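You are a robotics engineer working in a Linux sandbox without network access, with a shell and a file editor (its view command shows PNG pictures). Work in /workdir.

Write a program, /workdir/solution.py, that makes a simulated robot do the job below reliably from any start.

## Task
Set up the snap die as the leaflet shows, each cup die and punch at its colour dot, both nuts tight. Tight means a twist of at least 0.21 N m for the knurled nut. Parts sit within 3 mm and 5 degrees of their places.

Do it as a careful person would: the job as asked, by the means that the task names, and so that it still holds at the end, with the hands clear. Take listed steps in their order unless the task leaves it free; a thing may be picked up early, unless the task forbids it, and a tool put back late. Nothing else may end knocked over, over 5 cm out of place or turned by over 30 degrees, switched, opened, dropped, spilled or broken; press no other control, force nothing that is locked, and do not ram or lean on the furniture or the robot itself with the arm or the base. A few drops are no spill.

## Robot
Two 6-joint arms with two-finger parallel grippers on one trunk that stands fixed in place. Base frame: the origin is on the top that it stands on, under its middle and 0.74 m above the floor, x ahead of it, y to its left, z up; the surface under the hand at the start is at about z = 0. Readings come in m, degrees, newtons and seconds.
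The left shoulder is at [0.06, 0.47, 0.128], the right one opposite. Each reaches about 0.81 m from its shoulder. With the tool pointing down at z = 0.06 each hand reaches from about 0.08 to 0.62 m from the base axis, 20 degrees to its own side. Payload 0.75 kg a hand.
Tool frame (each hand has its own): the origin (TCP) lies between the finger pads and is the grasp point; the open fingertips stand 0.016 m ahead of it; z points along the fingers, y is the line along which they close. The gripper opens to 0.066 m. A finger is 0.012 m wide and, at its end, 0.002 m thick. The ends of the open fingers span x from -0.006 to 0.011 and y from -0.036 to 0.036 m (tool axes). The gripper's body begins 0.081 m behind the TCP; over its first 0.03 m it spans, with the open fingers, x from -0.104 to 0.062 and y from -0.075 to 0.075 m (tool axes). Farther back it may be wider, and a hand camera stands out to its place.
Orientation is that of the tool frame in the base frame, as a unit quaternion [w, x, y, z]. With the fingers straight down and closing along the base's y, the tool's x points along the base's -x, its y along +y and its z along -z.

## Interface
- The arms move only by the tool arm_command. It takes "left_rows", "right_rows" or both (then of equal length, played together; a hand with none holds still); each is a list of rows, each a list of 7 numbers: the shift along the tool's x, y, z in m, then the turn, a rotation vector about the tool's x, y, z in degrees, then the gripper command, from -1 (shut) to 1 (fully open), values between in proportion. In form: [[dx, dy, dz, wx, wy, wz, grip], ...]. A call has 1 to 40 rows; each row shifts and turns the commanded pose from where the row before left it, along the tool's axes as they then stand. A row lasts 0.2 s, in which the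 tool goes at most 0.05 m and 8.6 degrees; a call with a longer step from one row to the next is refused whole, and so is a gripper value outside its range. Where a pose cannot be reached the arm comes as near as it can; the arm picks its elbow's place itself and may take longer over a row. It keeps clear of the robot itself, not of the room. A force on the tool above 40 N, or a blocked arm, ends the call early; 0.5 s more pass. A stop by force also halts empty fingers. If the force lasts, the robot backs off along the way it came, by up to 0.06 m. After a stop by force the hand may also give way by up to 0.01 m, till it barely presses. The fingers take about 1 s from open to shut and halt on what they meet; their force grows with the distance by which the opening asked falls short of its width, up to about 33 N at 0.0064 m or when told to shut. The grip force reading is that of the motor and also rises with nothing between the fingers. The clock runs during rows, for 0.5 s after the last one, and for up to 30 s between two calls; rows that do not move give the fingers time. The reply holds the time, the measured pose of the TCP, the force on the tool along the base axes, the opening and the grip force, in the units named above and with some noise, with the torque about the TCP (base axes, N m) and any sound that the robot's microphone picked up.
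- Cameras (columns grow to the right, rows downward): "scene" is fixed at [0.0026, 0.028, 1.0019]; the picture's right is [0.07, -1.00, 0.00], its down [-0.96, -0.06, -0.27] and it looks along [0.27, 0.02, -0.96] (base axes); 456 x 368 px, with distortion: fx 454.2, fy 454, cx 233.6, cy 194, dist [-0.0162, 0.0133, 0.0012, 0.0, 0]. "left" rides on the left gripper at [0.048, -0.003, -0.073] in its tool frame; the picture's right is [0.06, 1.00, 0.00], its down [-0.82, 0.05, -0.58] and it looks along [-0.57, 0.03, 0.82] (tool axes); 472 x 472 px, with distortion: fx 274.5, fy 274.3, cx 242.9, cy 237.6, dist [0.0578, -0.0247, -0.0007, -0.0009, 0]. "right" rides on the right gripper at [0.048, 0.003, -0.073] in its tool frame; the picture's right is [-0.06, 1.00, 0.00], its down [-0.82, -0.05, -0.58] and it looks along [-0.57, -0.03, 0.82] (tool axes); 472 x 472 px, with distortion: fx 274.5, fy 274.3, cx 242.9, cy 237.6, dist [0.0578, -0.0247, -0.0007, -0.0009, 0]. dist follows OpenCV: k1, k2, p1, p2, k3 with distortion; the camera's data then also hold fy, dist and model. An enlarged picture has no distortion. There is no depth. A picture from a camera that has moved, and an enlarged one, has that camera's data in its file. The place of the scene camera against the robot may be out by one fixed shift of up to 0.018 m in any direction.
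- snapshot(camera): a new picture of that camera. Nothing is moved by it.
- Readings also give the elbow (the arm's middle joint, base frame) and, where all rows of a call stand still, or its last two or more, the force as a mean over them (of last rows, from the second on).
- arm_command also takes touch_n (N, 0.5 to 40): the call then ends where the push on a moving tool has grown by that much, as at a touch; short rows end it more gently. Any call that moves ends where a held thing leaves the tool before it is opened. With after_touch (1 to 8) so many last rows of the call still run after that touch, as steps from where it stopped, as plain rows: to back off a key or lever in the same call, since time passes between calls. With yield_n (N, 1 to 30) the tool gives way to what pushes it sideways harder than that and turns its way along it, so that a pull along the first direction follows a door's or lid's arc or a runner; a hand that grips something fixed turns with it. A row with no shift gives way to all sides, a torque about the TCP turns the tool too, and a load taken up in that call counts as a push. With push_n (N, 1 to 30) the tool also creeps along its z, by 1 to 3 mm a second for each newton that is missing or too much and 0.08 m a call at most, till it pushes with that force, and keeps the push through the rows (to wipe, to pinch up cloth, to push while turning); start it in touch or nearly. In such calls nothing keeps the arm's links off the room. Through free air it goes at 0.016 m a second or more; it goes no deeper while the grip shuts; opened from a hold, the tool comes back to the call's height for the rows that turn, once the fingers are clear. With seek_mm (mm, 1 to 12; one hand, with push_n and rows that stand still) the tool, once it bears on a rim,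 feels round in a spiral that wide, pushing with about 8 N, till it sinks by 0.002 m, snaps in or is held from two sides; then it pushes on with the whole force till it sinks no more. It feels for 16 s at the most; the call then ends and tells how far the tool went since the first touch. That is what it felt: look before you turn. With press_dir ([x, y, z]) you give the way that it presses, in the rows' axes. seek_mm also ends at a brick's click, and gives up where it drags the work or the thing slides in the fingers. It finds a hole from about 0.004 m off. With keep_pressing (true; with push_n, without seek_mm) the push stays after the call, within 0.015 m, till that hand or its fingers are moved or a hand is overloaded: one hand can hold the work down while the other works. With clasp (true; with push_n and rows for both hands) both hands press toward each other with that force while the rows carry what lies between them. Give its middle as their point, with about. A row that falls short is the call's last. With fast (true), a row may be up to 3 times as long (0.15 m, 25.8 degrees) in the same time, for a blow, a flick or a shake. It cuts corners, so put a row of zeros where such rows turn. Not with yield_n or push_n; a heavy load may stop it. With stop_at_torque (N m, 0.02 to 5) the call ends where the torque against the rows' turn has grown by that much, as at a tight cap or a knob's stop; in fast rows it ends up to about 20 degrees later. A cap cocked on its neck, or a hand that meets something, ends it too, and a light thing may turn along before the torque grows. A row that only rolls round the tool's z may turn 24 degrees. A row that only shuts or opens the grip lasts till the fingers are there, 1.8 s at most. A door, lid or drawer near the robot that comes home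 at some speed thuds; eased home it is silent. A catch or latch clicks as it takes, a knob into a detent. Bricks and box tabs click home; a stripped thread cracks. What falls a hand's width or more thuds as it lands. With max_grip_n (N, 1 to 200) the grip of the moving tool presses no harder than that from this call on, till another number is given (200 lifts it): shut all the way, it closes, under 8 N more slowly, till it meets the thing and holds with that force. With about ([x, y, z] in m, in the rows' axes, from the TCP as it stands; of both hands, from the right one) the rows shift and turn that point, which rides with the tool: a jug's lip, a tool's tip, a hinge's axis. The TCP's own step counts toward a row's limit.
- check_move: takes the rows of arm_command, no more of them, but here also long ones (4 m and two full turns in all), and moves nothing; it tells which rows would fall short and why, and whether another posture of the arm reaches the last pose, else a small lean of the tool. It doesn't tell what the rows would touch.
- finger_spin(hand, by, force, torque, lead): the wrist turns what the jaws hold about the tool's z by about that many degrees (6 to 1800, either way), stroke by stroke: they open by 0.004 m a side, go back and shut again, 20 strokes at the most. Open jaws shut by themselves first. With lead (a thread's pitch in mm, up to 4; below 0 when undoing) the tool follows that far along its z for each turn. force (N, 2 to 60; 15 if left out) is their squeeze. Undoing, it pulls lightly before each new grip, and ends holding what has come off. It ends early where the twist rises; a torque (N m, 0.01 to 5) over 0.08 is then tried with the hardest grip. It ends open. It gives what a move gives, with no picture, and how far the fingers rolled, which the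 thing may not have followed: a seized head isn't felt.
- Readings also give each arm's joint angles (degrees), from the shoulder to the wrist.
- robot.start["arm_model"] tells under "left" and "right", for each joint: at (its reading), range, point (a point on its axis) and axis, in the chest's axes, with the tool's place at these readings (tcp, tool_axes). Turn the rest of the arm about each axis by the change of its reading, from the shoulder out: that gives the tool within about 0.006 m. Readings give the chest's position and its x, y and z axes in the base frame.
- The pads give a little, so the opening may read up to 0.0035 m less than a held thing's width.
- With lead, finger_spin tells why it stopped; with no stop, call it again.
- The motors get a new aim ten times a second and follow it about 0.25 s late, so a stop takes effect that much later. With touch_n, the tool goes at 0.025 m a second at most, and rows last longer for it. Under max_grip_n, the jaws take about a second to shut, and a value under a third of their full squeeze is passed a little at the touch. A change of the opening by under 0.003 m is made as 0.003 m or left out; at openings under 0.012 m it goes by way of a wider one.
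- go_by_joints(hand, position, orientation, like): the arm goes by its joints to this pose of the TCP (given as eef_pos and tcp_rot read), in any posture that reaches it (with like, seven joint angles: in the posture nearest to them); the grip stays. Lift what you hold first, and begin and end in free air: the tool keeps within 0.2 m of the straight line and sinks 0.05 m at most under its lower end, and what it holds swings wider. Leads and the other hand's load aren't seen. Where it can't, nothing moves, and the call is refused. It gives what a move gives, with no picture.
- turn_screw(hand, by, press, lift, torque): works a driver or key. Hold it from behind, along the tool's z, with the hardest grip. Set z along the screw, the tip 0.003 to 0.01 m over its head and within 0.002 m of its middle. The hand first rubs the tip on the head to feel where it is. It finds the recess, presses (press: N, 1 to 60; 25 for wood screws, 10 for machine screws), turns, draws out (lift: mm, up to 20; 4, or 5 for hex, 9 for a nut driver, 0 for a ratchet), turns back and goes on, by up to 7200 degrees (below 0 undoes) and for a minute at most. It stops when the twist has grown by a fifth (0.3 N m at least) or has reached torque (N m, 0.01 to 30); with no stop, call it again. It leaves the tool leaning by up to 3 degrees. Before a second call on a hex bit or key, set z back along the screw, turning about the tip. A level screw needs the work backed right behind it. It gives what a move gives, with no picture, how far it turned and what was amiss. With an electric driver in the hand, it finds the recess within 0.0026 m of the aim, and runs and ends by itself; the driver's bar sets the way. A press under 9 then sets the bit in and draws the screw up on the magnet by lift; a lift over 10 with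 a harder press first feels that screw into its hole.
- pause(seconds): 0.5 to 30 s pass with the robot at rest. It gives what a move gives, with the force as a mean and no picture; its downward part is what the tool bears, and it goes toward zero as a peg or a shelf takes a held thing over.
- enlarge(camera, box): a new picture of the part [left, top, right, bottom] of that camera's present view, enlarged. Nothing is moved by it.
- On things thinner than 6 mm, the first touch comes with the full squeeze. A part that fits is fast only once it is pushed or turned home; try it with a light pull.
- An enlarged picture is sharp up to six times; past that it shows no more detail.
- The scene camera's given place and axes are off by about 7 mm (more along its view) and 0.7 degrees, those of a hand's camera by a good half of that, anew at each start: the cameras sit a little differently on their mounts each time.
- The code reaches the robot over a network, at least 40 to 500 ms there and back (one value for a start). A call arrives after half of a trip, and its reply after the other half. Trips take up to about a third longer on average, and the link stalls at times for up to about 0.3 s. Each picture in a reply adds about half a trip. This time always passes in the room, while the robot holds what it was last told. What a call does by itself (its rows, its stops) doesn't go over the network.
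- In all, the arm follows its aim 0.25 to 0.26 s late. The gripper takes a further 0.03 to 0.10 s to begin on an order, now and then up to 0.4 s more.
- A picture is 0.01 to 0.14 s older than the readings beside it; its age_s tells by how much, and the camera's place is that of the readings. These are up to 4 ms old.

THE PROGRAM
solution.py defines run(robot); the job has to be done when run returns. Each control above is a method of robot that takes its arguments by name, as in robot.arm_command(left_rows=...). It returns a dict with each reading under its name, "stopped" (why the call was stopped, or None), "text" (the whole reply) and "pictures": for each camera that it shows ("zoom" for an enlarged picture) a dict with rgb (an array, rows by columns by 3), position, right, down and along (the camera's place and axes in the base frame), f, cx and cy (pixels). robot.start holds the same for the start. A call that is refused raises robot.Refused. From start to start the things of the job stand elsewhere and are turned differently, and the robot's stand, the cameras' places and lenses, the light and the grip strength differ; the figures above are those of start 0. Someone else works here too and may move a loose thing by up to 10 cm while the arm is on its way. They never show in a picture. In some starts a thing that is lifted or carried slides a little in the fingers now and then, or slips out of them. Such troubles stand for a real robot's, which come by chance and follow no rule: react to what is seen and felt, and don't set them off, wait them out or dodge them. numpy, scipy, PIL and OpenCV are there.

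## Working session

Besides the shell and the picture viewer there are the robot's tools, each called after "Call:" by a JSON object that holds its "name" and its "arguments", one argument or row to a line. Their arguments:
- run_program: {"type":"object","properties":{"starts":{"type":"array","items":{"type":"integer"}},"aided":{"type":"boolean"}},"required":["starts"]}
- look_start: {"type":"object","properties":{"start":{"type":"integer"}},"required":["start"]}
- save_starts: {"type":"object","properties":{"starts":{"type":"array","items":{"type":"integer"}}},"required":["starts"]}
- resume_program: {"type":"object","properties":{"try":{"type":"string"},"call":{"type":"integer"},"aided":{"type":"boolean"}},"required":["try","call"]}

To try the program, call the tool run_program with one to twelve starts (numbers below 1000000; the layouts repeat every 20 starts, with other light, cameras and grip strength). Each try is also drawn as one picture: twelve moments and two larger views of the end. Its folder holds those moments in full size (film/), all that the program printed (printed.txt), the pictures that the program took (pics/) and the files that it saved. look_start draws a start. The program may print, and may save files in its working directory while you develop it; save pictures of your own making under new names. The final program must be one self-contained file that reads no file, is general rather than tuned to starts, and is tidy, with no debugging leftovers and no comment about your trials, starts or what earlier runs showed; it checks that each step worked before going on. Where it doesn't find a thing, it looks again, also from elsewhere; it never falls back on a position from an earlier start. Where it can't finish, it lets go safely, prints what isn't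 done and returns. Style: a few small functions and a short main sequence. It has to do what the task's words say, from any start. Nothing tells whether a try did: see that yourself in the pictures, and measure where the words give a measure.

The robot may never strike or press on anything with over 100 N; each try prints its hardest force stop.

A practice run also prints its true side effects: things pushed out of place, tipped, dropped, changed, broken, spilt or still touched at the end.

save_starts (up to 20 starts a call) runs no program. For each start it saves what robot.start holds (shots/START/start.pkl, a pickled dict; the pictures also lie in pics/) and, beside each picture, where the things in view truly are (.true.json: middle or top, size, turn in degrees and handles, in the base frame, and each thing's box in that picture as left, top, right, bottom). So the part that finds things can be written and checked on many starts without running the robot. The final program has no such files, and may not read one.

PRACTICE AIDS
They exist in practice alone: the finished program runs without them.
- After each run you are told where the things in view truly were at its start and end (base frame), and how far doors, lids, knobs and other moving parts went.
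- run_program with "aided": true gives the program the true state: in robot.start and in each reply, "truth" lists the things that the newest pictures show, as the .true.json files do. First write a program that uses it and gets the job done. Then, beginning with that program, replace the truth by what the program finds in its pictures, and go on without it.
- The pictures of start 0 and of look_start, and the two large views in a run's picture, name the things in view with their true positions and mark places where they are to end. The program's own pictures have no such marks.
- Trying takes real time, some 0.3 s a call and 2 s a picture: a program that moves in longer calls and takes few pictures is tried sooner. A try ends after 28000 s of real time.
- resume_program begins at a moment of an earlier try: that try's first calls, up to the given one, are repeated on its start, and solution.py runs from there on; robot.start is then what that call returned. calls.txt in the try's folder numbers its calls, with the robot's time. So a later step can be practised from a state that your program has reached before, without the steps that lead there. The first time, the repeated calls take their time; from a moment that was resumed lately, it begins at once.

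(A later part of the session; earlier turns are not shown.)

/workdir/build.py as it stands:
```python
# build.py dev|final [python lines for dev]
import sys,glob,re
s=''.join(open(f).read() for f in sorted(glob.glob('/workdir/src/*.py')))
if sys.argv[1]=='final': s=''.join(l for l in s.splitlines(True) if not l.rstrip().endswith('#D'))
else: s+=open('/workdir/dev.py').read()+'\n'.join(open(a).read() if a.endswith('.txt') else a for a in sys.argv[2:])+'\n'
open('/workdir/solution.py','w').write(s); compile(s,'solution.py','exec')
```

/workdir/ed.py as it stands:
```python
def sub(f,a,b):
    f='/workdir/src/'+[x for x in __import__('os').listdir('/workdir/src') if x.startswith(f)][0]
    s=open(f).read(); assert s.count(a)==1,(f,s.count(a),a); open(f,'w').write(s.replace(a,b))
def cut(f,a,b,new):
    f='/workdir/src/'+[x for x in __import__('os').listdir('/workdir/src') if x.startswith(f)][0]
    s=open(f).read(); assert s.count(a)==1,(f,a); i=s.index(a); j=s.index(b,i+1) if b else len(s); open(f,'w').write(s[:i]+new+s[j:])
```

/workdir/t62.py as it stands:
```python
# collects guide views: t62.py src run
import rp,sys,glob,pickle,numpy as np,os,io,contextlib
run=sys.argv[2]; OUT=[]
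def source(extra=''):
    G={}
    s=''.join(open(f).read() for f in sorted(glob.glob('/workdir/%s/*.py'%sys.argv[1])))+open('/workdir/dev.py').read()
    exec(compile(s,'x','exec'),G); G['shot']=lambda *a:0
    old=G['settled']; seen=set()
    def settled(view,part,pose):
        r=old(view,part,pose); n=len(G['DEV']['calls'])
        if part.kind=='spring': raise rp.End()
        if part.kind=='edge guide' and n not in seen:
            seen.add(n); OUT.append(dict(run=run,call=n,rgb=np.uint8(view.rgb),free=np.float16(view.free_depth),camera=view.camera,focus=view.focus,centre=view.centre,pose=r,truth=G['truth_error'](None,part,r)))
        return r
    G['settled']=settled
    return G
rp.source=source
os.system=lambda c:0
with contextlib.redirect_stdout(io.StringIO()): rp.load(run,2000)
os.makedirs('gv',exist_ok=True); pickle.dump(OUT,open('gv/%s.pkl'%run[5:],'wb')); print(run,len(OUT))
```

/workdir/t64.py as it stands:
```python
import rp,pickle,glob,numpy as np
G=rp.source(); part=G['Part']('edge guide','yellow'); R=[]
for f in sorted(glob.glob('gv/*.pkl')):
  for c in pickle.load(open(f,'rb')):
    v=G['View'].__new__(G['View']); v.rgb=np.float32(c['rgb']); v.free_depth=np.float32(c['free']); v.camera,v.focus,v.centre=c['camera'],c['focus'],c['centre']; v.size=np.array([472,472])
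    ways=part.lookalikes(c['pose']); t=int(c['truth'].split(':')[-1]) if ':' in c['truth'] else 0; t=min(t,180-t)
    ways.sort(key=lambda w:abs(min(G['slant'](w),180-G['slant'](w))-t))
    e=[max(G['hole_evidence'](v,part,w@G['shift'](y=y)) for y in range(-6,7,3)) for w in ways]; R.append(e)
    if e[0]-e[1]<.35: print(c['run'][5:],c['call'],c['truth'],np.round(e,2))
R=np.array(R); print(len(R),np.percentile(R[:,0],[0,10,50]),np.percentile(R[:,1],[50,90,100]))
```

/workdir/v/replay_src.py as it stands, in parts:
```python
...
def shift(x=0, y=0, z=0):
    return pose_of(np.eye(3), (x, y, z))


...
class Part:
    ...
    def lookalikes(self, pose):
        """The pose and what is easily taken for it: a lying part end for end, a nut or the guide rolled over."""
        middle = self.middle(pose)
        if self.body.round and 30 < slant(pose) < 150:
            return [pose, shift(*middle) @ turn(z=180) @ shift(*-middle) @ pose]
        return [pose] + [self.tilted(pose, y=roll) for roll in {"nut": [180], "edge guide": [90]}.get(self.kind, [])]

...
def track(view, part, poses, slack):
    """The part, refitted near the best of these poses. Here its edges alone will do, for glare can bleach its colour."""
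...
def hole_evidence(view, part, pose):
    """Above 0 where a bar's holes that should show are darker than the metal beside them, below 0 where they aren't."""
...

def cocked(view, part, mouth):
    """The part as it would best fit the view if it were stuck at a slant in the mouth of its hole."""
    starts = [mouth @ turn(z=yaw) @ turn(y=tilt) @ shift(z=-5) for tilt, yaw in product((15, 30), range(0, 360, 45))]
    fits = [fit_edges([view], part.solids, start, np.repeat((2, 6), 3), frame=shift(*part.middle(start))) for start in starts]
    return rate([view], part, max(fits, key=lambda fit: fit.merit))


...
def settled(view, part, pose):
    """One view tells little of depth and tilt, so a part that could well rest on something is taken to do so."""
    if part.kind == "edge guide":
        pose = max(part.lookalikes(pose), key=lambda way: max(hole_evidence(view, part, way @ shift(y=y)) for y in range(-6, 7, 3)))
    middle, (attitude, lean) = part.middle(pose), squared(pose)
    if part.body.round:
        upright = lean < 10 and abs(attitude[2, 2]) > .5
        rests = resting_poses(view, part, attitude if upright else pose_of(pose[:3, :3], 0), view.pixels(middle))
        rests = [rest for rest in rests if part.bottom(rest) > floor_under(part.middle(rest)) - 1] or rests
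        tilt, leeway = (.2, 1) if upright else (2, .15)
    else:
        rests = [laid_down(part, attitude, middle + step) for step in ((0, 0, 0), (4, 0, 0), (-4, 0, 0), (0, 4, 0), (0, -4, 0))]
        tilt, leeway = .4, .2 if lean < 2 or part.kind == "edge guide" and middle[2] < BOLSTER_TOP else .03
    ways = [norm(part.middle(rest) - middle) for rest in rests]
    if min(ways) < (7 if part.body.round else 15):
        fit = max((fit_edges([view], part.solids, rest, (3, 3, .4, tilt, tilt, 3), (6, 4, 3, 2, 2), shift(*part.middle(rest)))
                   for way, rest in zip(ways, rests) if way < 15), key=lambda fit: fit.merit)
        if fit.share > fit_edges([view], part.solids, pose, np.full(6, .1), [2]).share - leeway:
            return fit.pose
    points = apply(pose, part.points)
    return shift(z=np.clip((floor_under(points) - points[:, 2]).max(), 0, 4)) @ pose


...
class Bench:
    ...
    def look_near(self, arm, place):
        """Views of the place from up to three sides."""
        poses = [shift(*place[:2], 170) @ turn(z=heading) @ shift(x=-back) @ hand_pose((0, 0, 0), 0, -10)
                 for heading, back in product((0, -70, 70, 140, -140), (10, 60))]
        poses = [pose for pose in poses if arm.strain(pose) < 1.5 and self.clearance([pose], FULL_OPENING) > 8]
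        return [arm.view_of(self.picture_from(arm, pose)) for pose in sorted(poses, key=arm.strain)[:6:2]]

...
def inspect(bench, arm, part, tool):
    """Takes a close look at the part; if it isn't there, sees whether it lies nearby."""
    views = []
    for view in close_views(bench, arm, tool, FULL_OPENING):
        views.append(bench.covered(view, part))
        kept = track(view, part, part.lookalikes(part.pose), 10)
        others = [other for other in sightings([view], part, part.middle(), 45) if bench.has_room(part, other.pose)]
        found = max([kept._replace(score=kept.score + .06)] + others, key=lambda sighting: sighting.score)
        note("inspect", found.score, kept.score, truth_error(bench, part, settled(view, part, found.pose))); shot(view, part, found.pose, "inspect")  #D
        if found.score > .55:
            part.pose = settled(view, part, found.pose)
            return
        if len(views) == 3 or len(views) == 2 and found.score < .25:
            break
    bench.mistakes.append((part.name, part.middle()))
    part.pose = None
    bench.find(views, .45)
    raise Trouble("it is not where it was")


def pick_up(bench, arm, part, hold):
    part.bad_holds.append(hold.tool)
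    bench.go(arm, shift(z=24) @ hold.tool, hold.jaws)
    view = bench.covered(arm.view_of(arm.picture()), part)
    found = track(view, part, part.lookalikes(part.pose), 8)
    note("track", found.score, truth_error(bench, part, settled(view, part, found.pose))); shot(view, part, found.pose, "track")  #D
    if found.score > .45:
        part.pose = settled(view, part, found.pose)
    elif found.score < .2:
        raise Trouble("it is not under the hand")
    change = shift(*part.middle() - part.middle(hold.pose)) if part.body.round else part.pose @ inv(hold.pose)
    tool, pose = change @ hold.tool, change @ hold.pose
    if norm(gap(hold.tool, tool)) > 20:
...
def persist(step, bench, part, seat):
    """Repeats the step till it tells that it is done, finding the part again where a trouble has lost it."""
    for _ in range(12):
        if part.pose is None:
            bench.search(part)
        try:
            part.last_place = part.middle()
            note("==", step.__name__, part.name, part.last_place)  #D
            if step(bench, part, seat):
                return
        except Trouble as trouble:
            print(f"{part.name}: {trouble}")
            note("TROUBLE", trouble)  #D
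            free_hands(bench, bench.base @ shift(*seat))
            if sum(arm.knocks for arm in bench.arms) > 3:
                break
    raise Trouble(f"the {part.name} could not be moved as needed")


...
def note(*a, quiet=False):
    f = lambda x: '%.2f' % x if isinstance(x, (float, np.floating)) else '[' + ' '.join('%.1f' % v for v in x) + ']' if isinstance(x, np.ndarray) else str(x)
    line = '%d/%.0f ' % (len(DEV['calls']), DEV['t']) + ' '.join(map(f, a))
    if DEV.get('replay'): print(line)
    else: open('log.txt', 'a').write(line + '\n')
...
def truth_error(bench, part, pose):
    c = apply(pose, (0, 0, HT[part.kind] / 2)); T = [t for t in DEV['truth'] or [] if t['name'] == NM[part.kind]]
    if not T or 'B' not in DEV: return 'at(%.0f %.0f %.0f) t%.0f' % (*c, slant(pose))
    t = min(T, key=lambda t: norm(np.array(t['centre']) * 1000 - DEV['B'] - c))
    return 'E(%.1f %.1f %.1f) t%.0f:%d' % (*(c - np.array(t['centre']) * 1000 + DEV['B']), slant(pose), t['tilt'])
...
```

View /workdir/v/a.png

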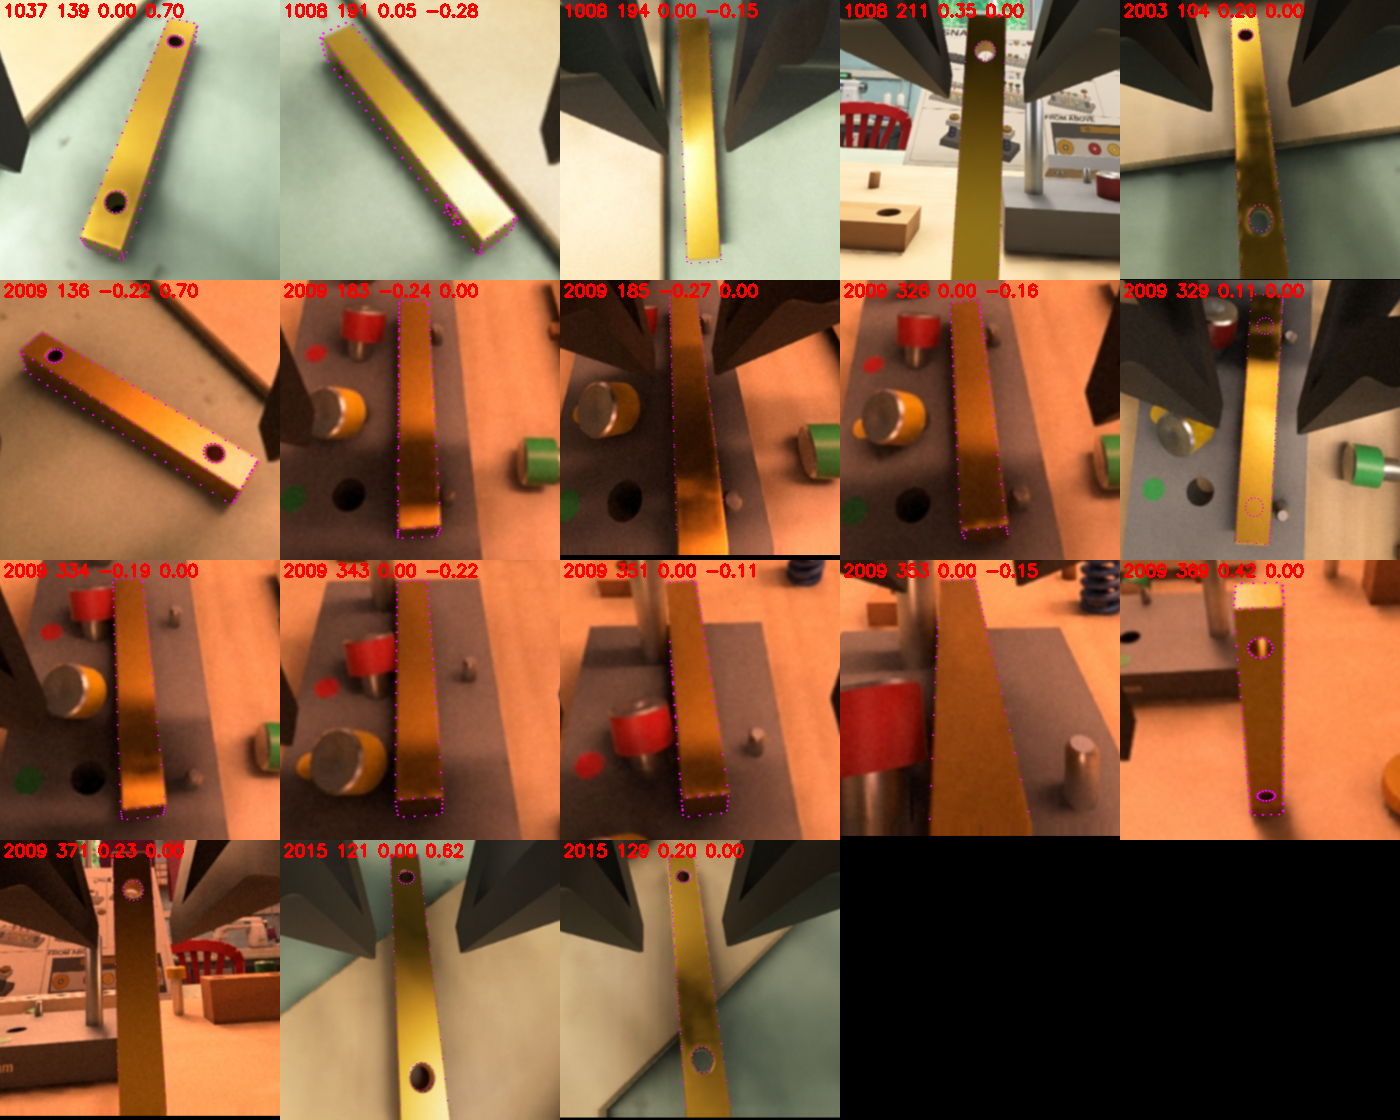

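```bash
cd /workdir && python - <<'E'
from ed import *
sub('d','''    if part.kind == "edge guide":
        pose = max(part.lookalikes(pose), key=lambda way: max(hole_evidence(view, part, way @ shift(y=y)) for y in range(-6, 7, 3)))
''','')
sub('d','''def cocked(view, part, mouth):''','''def rolled_right(view, part, pose):
    """The edge guide's section is square, so only its holes tell how it is rolled."""
    if part.kind != "edge guide":
        return pose
    return max(part.lookalikes(pose),
               key=lambda way: max(hole_evidence(view, part, way @ shift(y=y)) for y in range(-6, 7, 3)))


def cocked(view, part, mouth):''')
sub('h','''            part.pose = settled(view, part, found.pose)
            return
''','''            part.pose = rolled_right(view, part, settled(view, part, found.pose))
            note("rolled", truth_error(bench, part, part.pose), quiet=True)  #D
            return
''')
sub('h','found = track(view, part, part.lookalikes(part.pose), 8)','found = track(view, part, [part.pose], 8)')
E
cat jobs2.log | tr '\n' ' '; grep -vE ' reach | ways | die [0-9]|learn| grip | stroke |!! cup|>> None hardest' runs/042_start2013/log.txt | awk -F/ '$1>=40 && $1<=200' | grep -vE 'lineup' | cut -c1-150
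```

```text
runs/042_start2015 4 runs/039_start1037 4 runs/042_start2009 14 runs/042_start2013 2 runs/039_start1009 4 runs/039_start1008 0 42/123 find edge guide 0.89 E(-0.3 -0.9 -2.5) t5:0
42/123 find spring 0.85 E(1.4 0.8 0.1) t4:0
42/123 find nut 0.80 E(0.7 3.5 0.7) t1:0
42/123 find red punch 0.79 E(-1.1 -1.5 0.1) t3:0
42/123 find nut 0.78 E(-2.3 -3.1 -3.7) t1:0
42/123 find spring 0.78 E(0.4 0.9 0.9) t1:0
42/123 find punch plate 0.74 E(1.1 -0.5 -1.5) t4:4
42/123 find yellow punch 0.73 E(-1.3 -1.2 0.0) t1:0
42/123 find green punch 0.70 E(-2.6 -0.2 0.4) t1:0
42/123 == put_on green cup die [-109.6 278.4 25.9]
45/164 inspect 0.95 0.89 E(-0.3 1.7 -0.7) t0:0
45/164 move left True 1.01 [-109.4 279.6 39.0] [-0.3 0.0 -1.0] [-8.1 -33.8 53.2] [-0.3 0.0 -1.0]
47/170 track 0.90 E(-0.3 2.3 -0.7) t0:0
49/174 grasp [-0.4 -0.2 -1.2 -0.2 0.1 0.1]
51/178   >> stopped in row 4 (left hand): the held thing left the tool; the commanded pose is now the measured one stopped in row 4 (left hand): the h
51/178 lifted 0.00 [8.4 0.0 30.3]
51/178 TROUBLE it slipped out of the fingers
91/291 find green punch 0.70 E(21.8 -73.9 0.4) t2:0
91/291 == put_on green cup die [-109.9 276.3 25.8]
94/306 inspect 0.93 0.87 E(0.4 1.8 -0.6) t0:0
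94/306 move left True 1.01 [-108.7 277.7 39.0] [-0.3 0.0 -1.0] [-8.1 -33.8 53.2] [-0.3 0.0 -1.0]
96/312 track 0.88 E(-0.1 2.1 -0.7) t0:0
98/317 grasp [0.1 0.8 -1.3 -0.0 0.1 -0.0]
100/320 lifted 18.40 [7.5 -0.0 30.5]
102/326 inhand 0.82 29.37 [0.0 0.2 3.6 -0.0 -0.7 -0.0]
104/330 inhand 0.86 31.69 [0.0 0.2 3.7 -0.0 -0.6 -0.0]
105/332 lower True [-8.1 -33.9 20.1] [-0.4 2.4 -4.1]
109/338 seated 0.78 0.93 [-0.0 -0.2 -0.6 0.1 -0.2 -0.0] E(-0.2 0.1 0.0) t0:0
109/338 == put_on red cup die [-137.4 230.6 17.1]
112/347 inspect 0.87 0.81 E(-0.1 1.0 -0.6) t0:0
112/347 move left True 0.33 [-136.2 229.9 29.4] [-0.1 0.0 -1.0] [-7.4 32.9 53.0] [-0.1 0.0 -1.0]
114/353 track 0.87 E(-0.1 1.6 -0.6) t0:0
116/357 grasp [-2.0 -0.7 -1.4 -0.1 0.2 -0.4]
118/361   >> stopped in row 4 (left hand): the held thing left the tool; the commanded pose is now the measured one stopped in row 4 (left hand): the 
118/361 lifted 0.00 [6.1 0.0 30.3]
118/361 TROUBLE it slipped out of the fingers
125/380 == put_on red cup die [-179.8 232.8 9.9]
128/402 inspect 0.96 0.90 E(-0.6 1.9 -0.0) t91:90
128/402 move left False 7.97 [-190.3 234.1 19.1] [0.7 -0.0 -0.7] [-83.2 -129.5 39.1] [-0.7 0.0 -0.7]
130/417 track 0.75 E(-8.3 4.0 -0.9) t85:90
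132/422 grasp [-0.4 0.4 -2.3 0.2 0.0 0.4]
133/423 grasp [-0.8 -0.3 -0.1 0.1 0.0 0.3]
135/426   >> stopped in row 4 (left hand): the held thing left the tool; the commanded pose is now the measured one stopped in row 4 (left hand): the 
135/426 lifted 0.00 [11.9 -0.0 25.2]
135/426 TROUBLE it slipped out of the fingers
142/447 == put_on red cup die [-186.4 295.6 8.7]
144/465 inspect 0.93 0.73 E(0.5 1.7 0.1) t92:90
144/465 move left False 8.27 [-197.2 295.2 18.9] [0.7 0.0 -0.7] [-104.9 49.1 39.1] [-0.7 0.0 -0.7]
147/487 track 0.75 E(-8.7 3.3 0.2) t92:90
150/494 grasp [-0.8 1.0 -1.6 0.2 0.2 0.2]
152/497 lifted 18.40 [10.8 -0.0 26.2]
154/506 inhand 0.76 15.44 [2.0 0.1 -0.0 0.2 -2.9 0.0]
156/511 lower False [-98.3 43.5 9.5] [-2.4 0.9 4.6]
158/514 == put_on red cup die [-98.3 43.6 26.5]
162/528 inspect 0.89 0.83 E(1.5 -0.2 -0.5) t0:0
162/528 move right True 0.23 [-92.7 40.8 37.5] [-0.0 -0.0 -1.0] [-6.2 36.4 52.0] [-0.0 0.0 -1.0]
164/534 track 0.81 E(1.1 0.0 -0.6) t0:0
166/538 grasp [-0.1 -0.3 -2.9 0.2 -0.1 -0.1]
167/539 grasp [-0.2 -0.1 -0.2 0.3 -0.0 -0.1]
169/543 lifted 18.40 [3.2 0.0 28.7]
171/547 inhand 0.75 15.94 [-0.1 -0.2 -0.1 -0.0 0.1 0.0]
173/551 inhand 0.74 17.46 [0.1 -0.1 -0.5 -0.1 0.3 -0.0]
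174/554 lower True [-7.6 33.9 22.2] [0.4 -1.5 -3.3]
178/559 seated 0.69 0.84 [0.2 0.1 -0.4 0.1 0.0 0.0] E(0.4 -0.1 0.1) t0:0
178/559 == put_on yellow cup die [-68.3 165.2 26.6]
182/573 inspect 0.81 0.75 E(0.2 1.0 -0.5) t0:0
182/573 move left True 0.61 [-68.0 166.1 39.2] [-0.3 -0.0 -1.0] [-7.6 0.0 53.8] [-0.3 0.0 -1.0]
184/578 track 0.86 E(0.2 1.0 -0.5) t0:0
186/583 grasp [-0.8 -0.6 -2.2 0.1 0.1 0.1]
187/584 grasp [-0.6 -0.4 0.1 0.1 -0.0 0.2]
189/587 lifted 18.40 [7.9 0.0 29.0]
191/592 inhand 0.81 27.71 [0.2 0.2 -0.4 -0.0 0.2 -0.0]
193/596 inhand 0.80 27.77 [0.3 0.2 -0.5 -0.0 0.4 -0.0]
194/599 lower True [-7.6 0.5 20.1] [-0.4 0.5 -2.1]
198/604 seated 0.74 0.86 [0.2 -0.1 -0.4 -0.1 0.0 0.0] E(-0.2 0.2 0.1) t0:0
198/604 == put_on edge guide [-124.3 -32.9 13.5]
```

```bash
cd /workdir && awk -F/ '$1>=51 && $1<=92' runs/042_start2013/log.txt | cut -c1-150 | head; grep -E '^ *(5[0-9]|6[0-2])[ :]' runs/042_start2013/calls.txt | cut -c1-110; python - <<'E'
import cv2,numpy as np,glob
fs=[f for f in sorted(glob.glob('runs/042_start2013/own/*.png')) if 46<int(f.split('/')[-1][:4])<64][:6]; print(fs)
im=[cv2.imread(f)[::-1,::-1,::-1] for f in fs]
cv2.imwrite('v/a.png',np.vstack([np.hstack(im[:3]),np.hstack(im[3:6])]))
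E
```

```text
51/178   >> stopped in row 4 (left hand): the held thing left the tool; the commanded pose is now the measured one stopped in row 4 (left hand): the h
51/178 lifted 0.00 [8.4 0.0 30.3]
51/178 TROUBLE it slipped out of the fingers
91/291 find green punch 0.70 E(21.8 -73.9 0.4) t2:0
91/291 find green cup die 0.65 E(-0.9 0.2 -0.7) t1:0
91/291 == put_on green cup die [-109.9 276.3 25.8]
50 175.7 s arm_command
51 177.8 s arm_command
52 179.4 s arm_command
53 183.7 s arm_command
54 184.0 s snapshot
55 189.2 s arm_command
56 189.4 s snapshot
57 196.4 s arm_command
58 196.7 s snapshot
59 202.0 s arm_command
60 202.3 s snapshot
61 208.2 s arm_command
62 208.5 s snapshot
['runs/042_start2013/own/0047_left.png', 'runs/042_start2013/own/0054_left.png', 'runs/042_start2013/own/0056_left.png', 'runs/042_start2013/own/0058_left.png', 'runs/042_start2013/own/0060_left.png', 'runs/042_start2013/own/0062_left.png']
```

View /workdir/v/a.png

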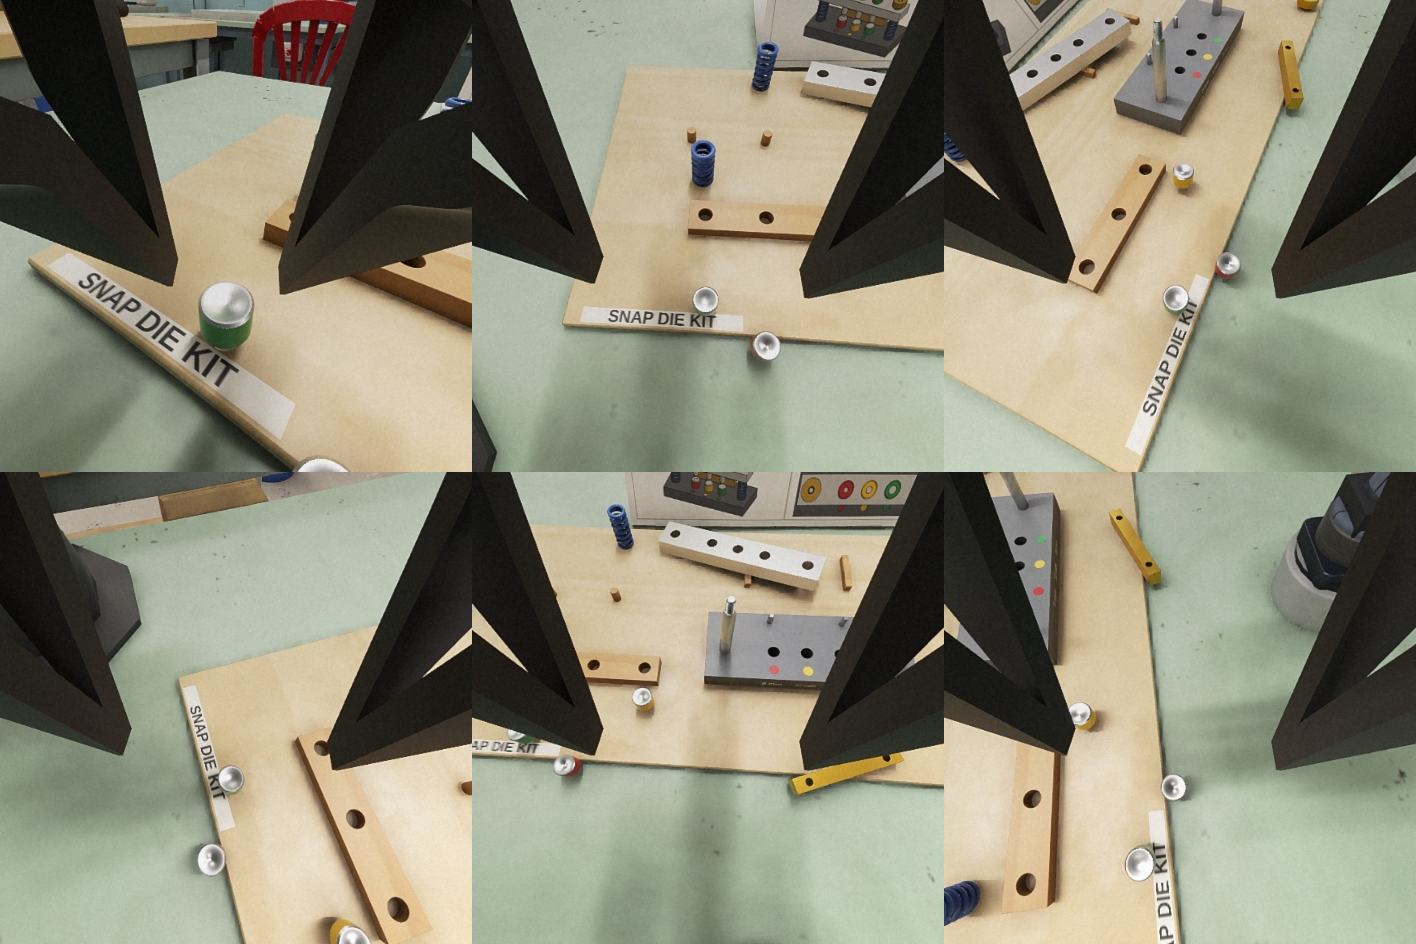

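```bash
cd /workdir && python - <<'E'
from ed import *
sub('g','product((0, -70, 70, 140, -140), (10, 60))','product((0, -70, 70, 140, -140), (40, 90))')
E
grep -hE 'twist|stroke \S+ False' runs/042_*/log.txt | cut -c1-150 | sed -E 's/\.0 / /g' | awk '{ $1=""; print }'
```

```text
 stroke 95.68 False [-0.2 -0.5 -0.4] 27.90 -0.09 nut y-159 z99
 twist [0 12 7 5 17 21 24 30 36.0] [0.9 2.6 -1.0] nut y-168 z99
 stroke 100.65 False [0.6 0.6 -0.1] 26.80 -0.13 nut y-40 z99
 twist [0 12 17 27 32 37.0] [-2.4 -0.9 -0.0] nut y-47 z99
 stroke 164.88 False [0.4 -2.5 -3.5] 26.90 -0.19 nut y173 z99
 twist [0 25 35 46.0] [0 0.5 0.3] nut y166 z99
 stroke 145.03 False [0.1 -0.8 -1.0] 26.90 -0.14 nut y-12 z99
 twist [0 13 3 0 16 19 22 28 33 40.0] [-0.6 0 -0.5] nut y-23 z99
 stroke 132.54 False [0.3 -0.8 1.1] 26.90 -0.28 nut y-41 z99
 twist [0 36.0] [-0.3 0.9 -1.2] nut y-42 z99
 stroke 132.24 False [0.8 0 0.7] 26.60 -0.15 nut y-143 z99
 twist [0 20 24 30 38.0] [-1.4 -0.9 -1.5] nut y-152 z99
 stroke 106.01 False [-0.4 -0.3 0.4] 26.70 -0.17 nut y-54 z99
 twist [0 8 2 7 22 24 30 38.0] [0.4 0.9 -0.9] nut y-62 z99
 stroke 142.83 False [0.9 0.2 1.4] 26.70 -0.27 nut y-13 z99
 twist [0 8 5 5 23 39.0] [-0.7 -0.3 0.8] nut y-13 z99
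 stroke 90.32 False [0.4 0.1 0.1] 26.70 -0.16 nut y-179 z99
 twist [0 18 19 27 33 41.0] [-1.4 0.2 -1.3] nut y172 z99
 stroke 151.47 False [1.1 0.3 0.2] 26.70 -0.16 nut y159 z99
 twist [0 19 23 24 20 10 6 0 12 27 31 36.0] [-2.8 -0.1 -0.5] nut y149 z99
 stroke 91.79 False [-0 -0.1 -1.1] 27.90 -0.18 nut y162 z99
 twist [0 5 4 6 15 23 30 34 42.0] [0.4 0.9 1.0] nut y154 z99
 stroke 163.82 False [1.2 0 0.4] 26.70 -0.19 nut y146 z99
 twist [0 22 28 36.0] [0.2 -0.1 1.0] nut y139 z99
 stroke 162.48 False [-0.8 -0.4 -2.3] 26.70 -0.13 nut y69 z99
 twist [0 22 21 29 39.0] [-1.8 -0.1 -0.5] nut y61 z99
 stroke 146.54 False [0.8 0.1 1.0] 27.40 -0.02 nut y-150 z99
 twist [0 5 23 36.0] [-1.7 -1.1 -0.2] nut y-152 z99
 stroke 99.70 False [-0.1 -0.9 -0.1] 27.50 -0.13 nut y127 z99
 twist [0 11 1 4 15 21 23 30 35 42.0] [0.9 2.4 0.1] nut y115 z99
 stroke 108.62 False [0.5 0.9 -1.7] 26.70 -0.17 nut y-84 z99
 twist [0 21 24 18 8 9 -4 14 28 31 39.0] [0.3 -2.4 0.7] nut y-93 z99
 stroke 97.33 False [1.7 -0.3 -3.4] 26.70 -0.11 nut y-118 z99
 twist [0 -2 2 14 19 27 25 33 36.0] [-2.1 1.2 -2.6] nut y-130 z99
 stroke 104.58 False [0.9 -0.5 -0.7] 26.70 -0.13 nut y-118 z99
 twist [0 -2 13 19 27 29 37.0] [-3.1 -0.6 0.3] nut y-126 z99
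 stroke 148.51 False [0.1 -0.8 0.2] 28.00 -0.12 nut y105 z99
 twist [0 20 24 30 37.0] [0 2.9 -1.0] nut y95 z99
 stroke 141.33 False [1 0.7 1.4] 26.70 -0.21 nut y-5 z99
 twist [0 -5 15 29 33 38.0] [-1.6 -0.5 0.9] nut y-10 z99
 stroke 168.74 False [0.3 -0.2 0.0] 27.00 -0.14 nut y-7 z99
 twist [0 17 34 32 39.0] [-0 2.3 0.9] nut y-14 z99
 stroke 189.92 False [0.9 0.2 1.4] 27.00 -0.13 nut y124 z99
 twist [0 17 15 9 2 3 9 24 26 32 38.0] [-3 -0.3 -0.4] nut y117 z99
 stroke 112.43 False [0.2 -0.3 0.8] 26.50 -0.09 nut y-22 z99
 twist [0 21 17 15 11 -1 11 18 29 37.0] [0.2 1.5 -0.8] nut y-31 z99
 stroke 88.09 False [0.6 0.9 1.6] 27.30 -0.10 nut y-179 z99
 twist [0 17 20 27 29 42.0] [-0.9 -0.6 -1.5] nut y170 z99
```

```bash
cd /workdir && pkill -f t62.py; pkill xargs; python - <<'E'
from ed import *
sub('h','''    for _ in range(12):
        if part.pose is None:''','''    for _ in range(15):
        if part.pose is None:''')
E
python t64.py | tail -1; rm -rf src_043 && cp -r src src_043 && python build.py dev
```

```text
51 [-0.3  0.   0.7] [0.  0.  0.4]
```

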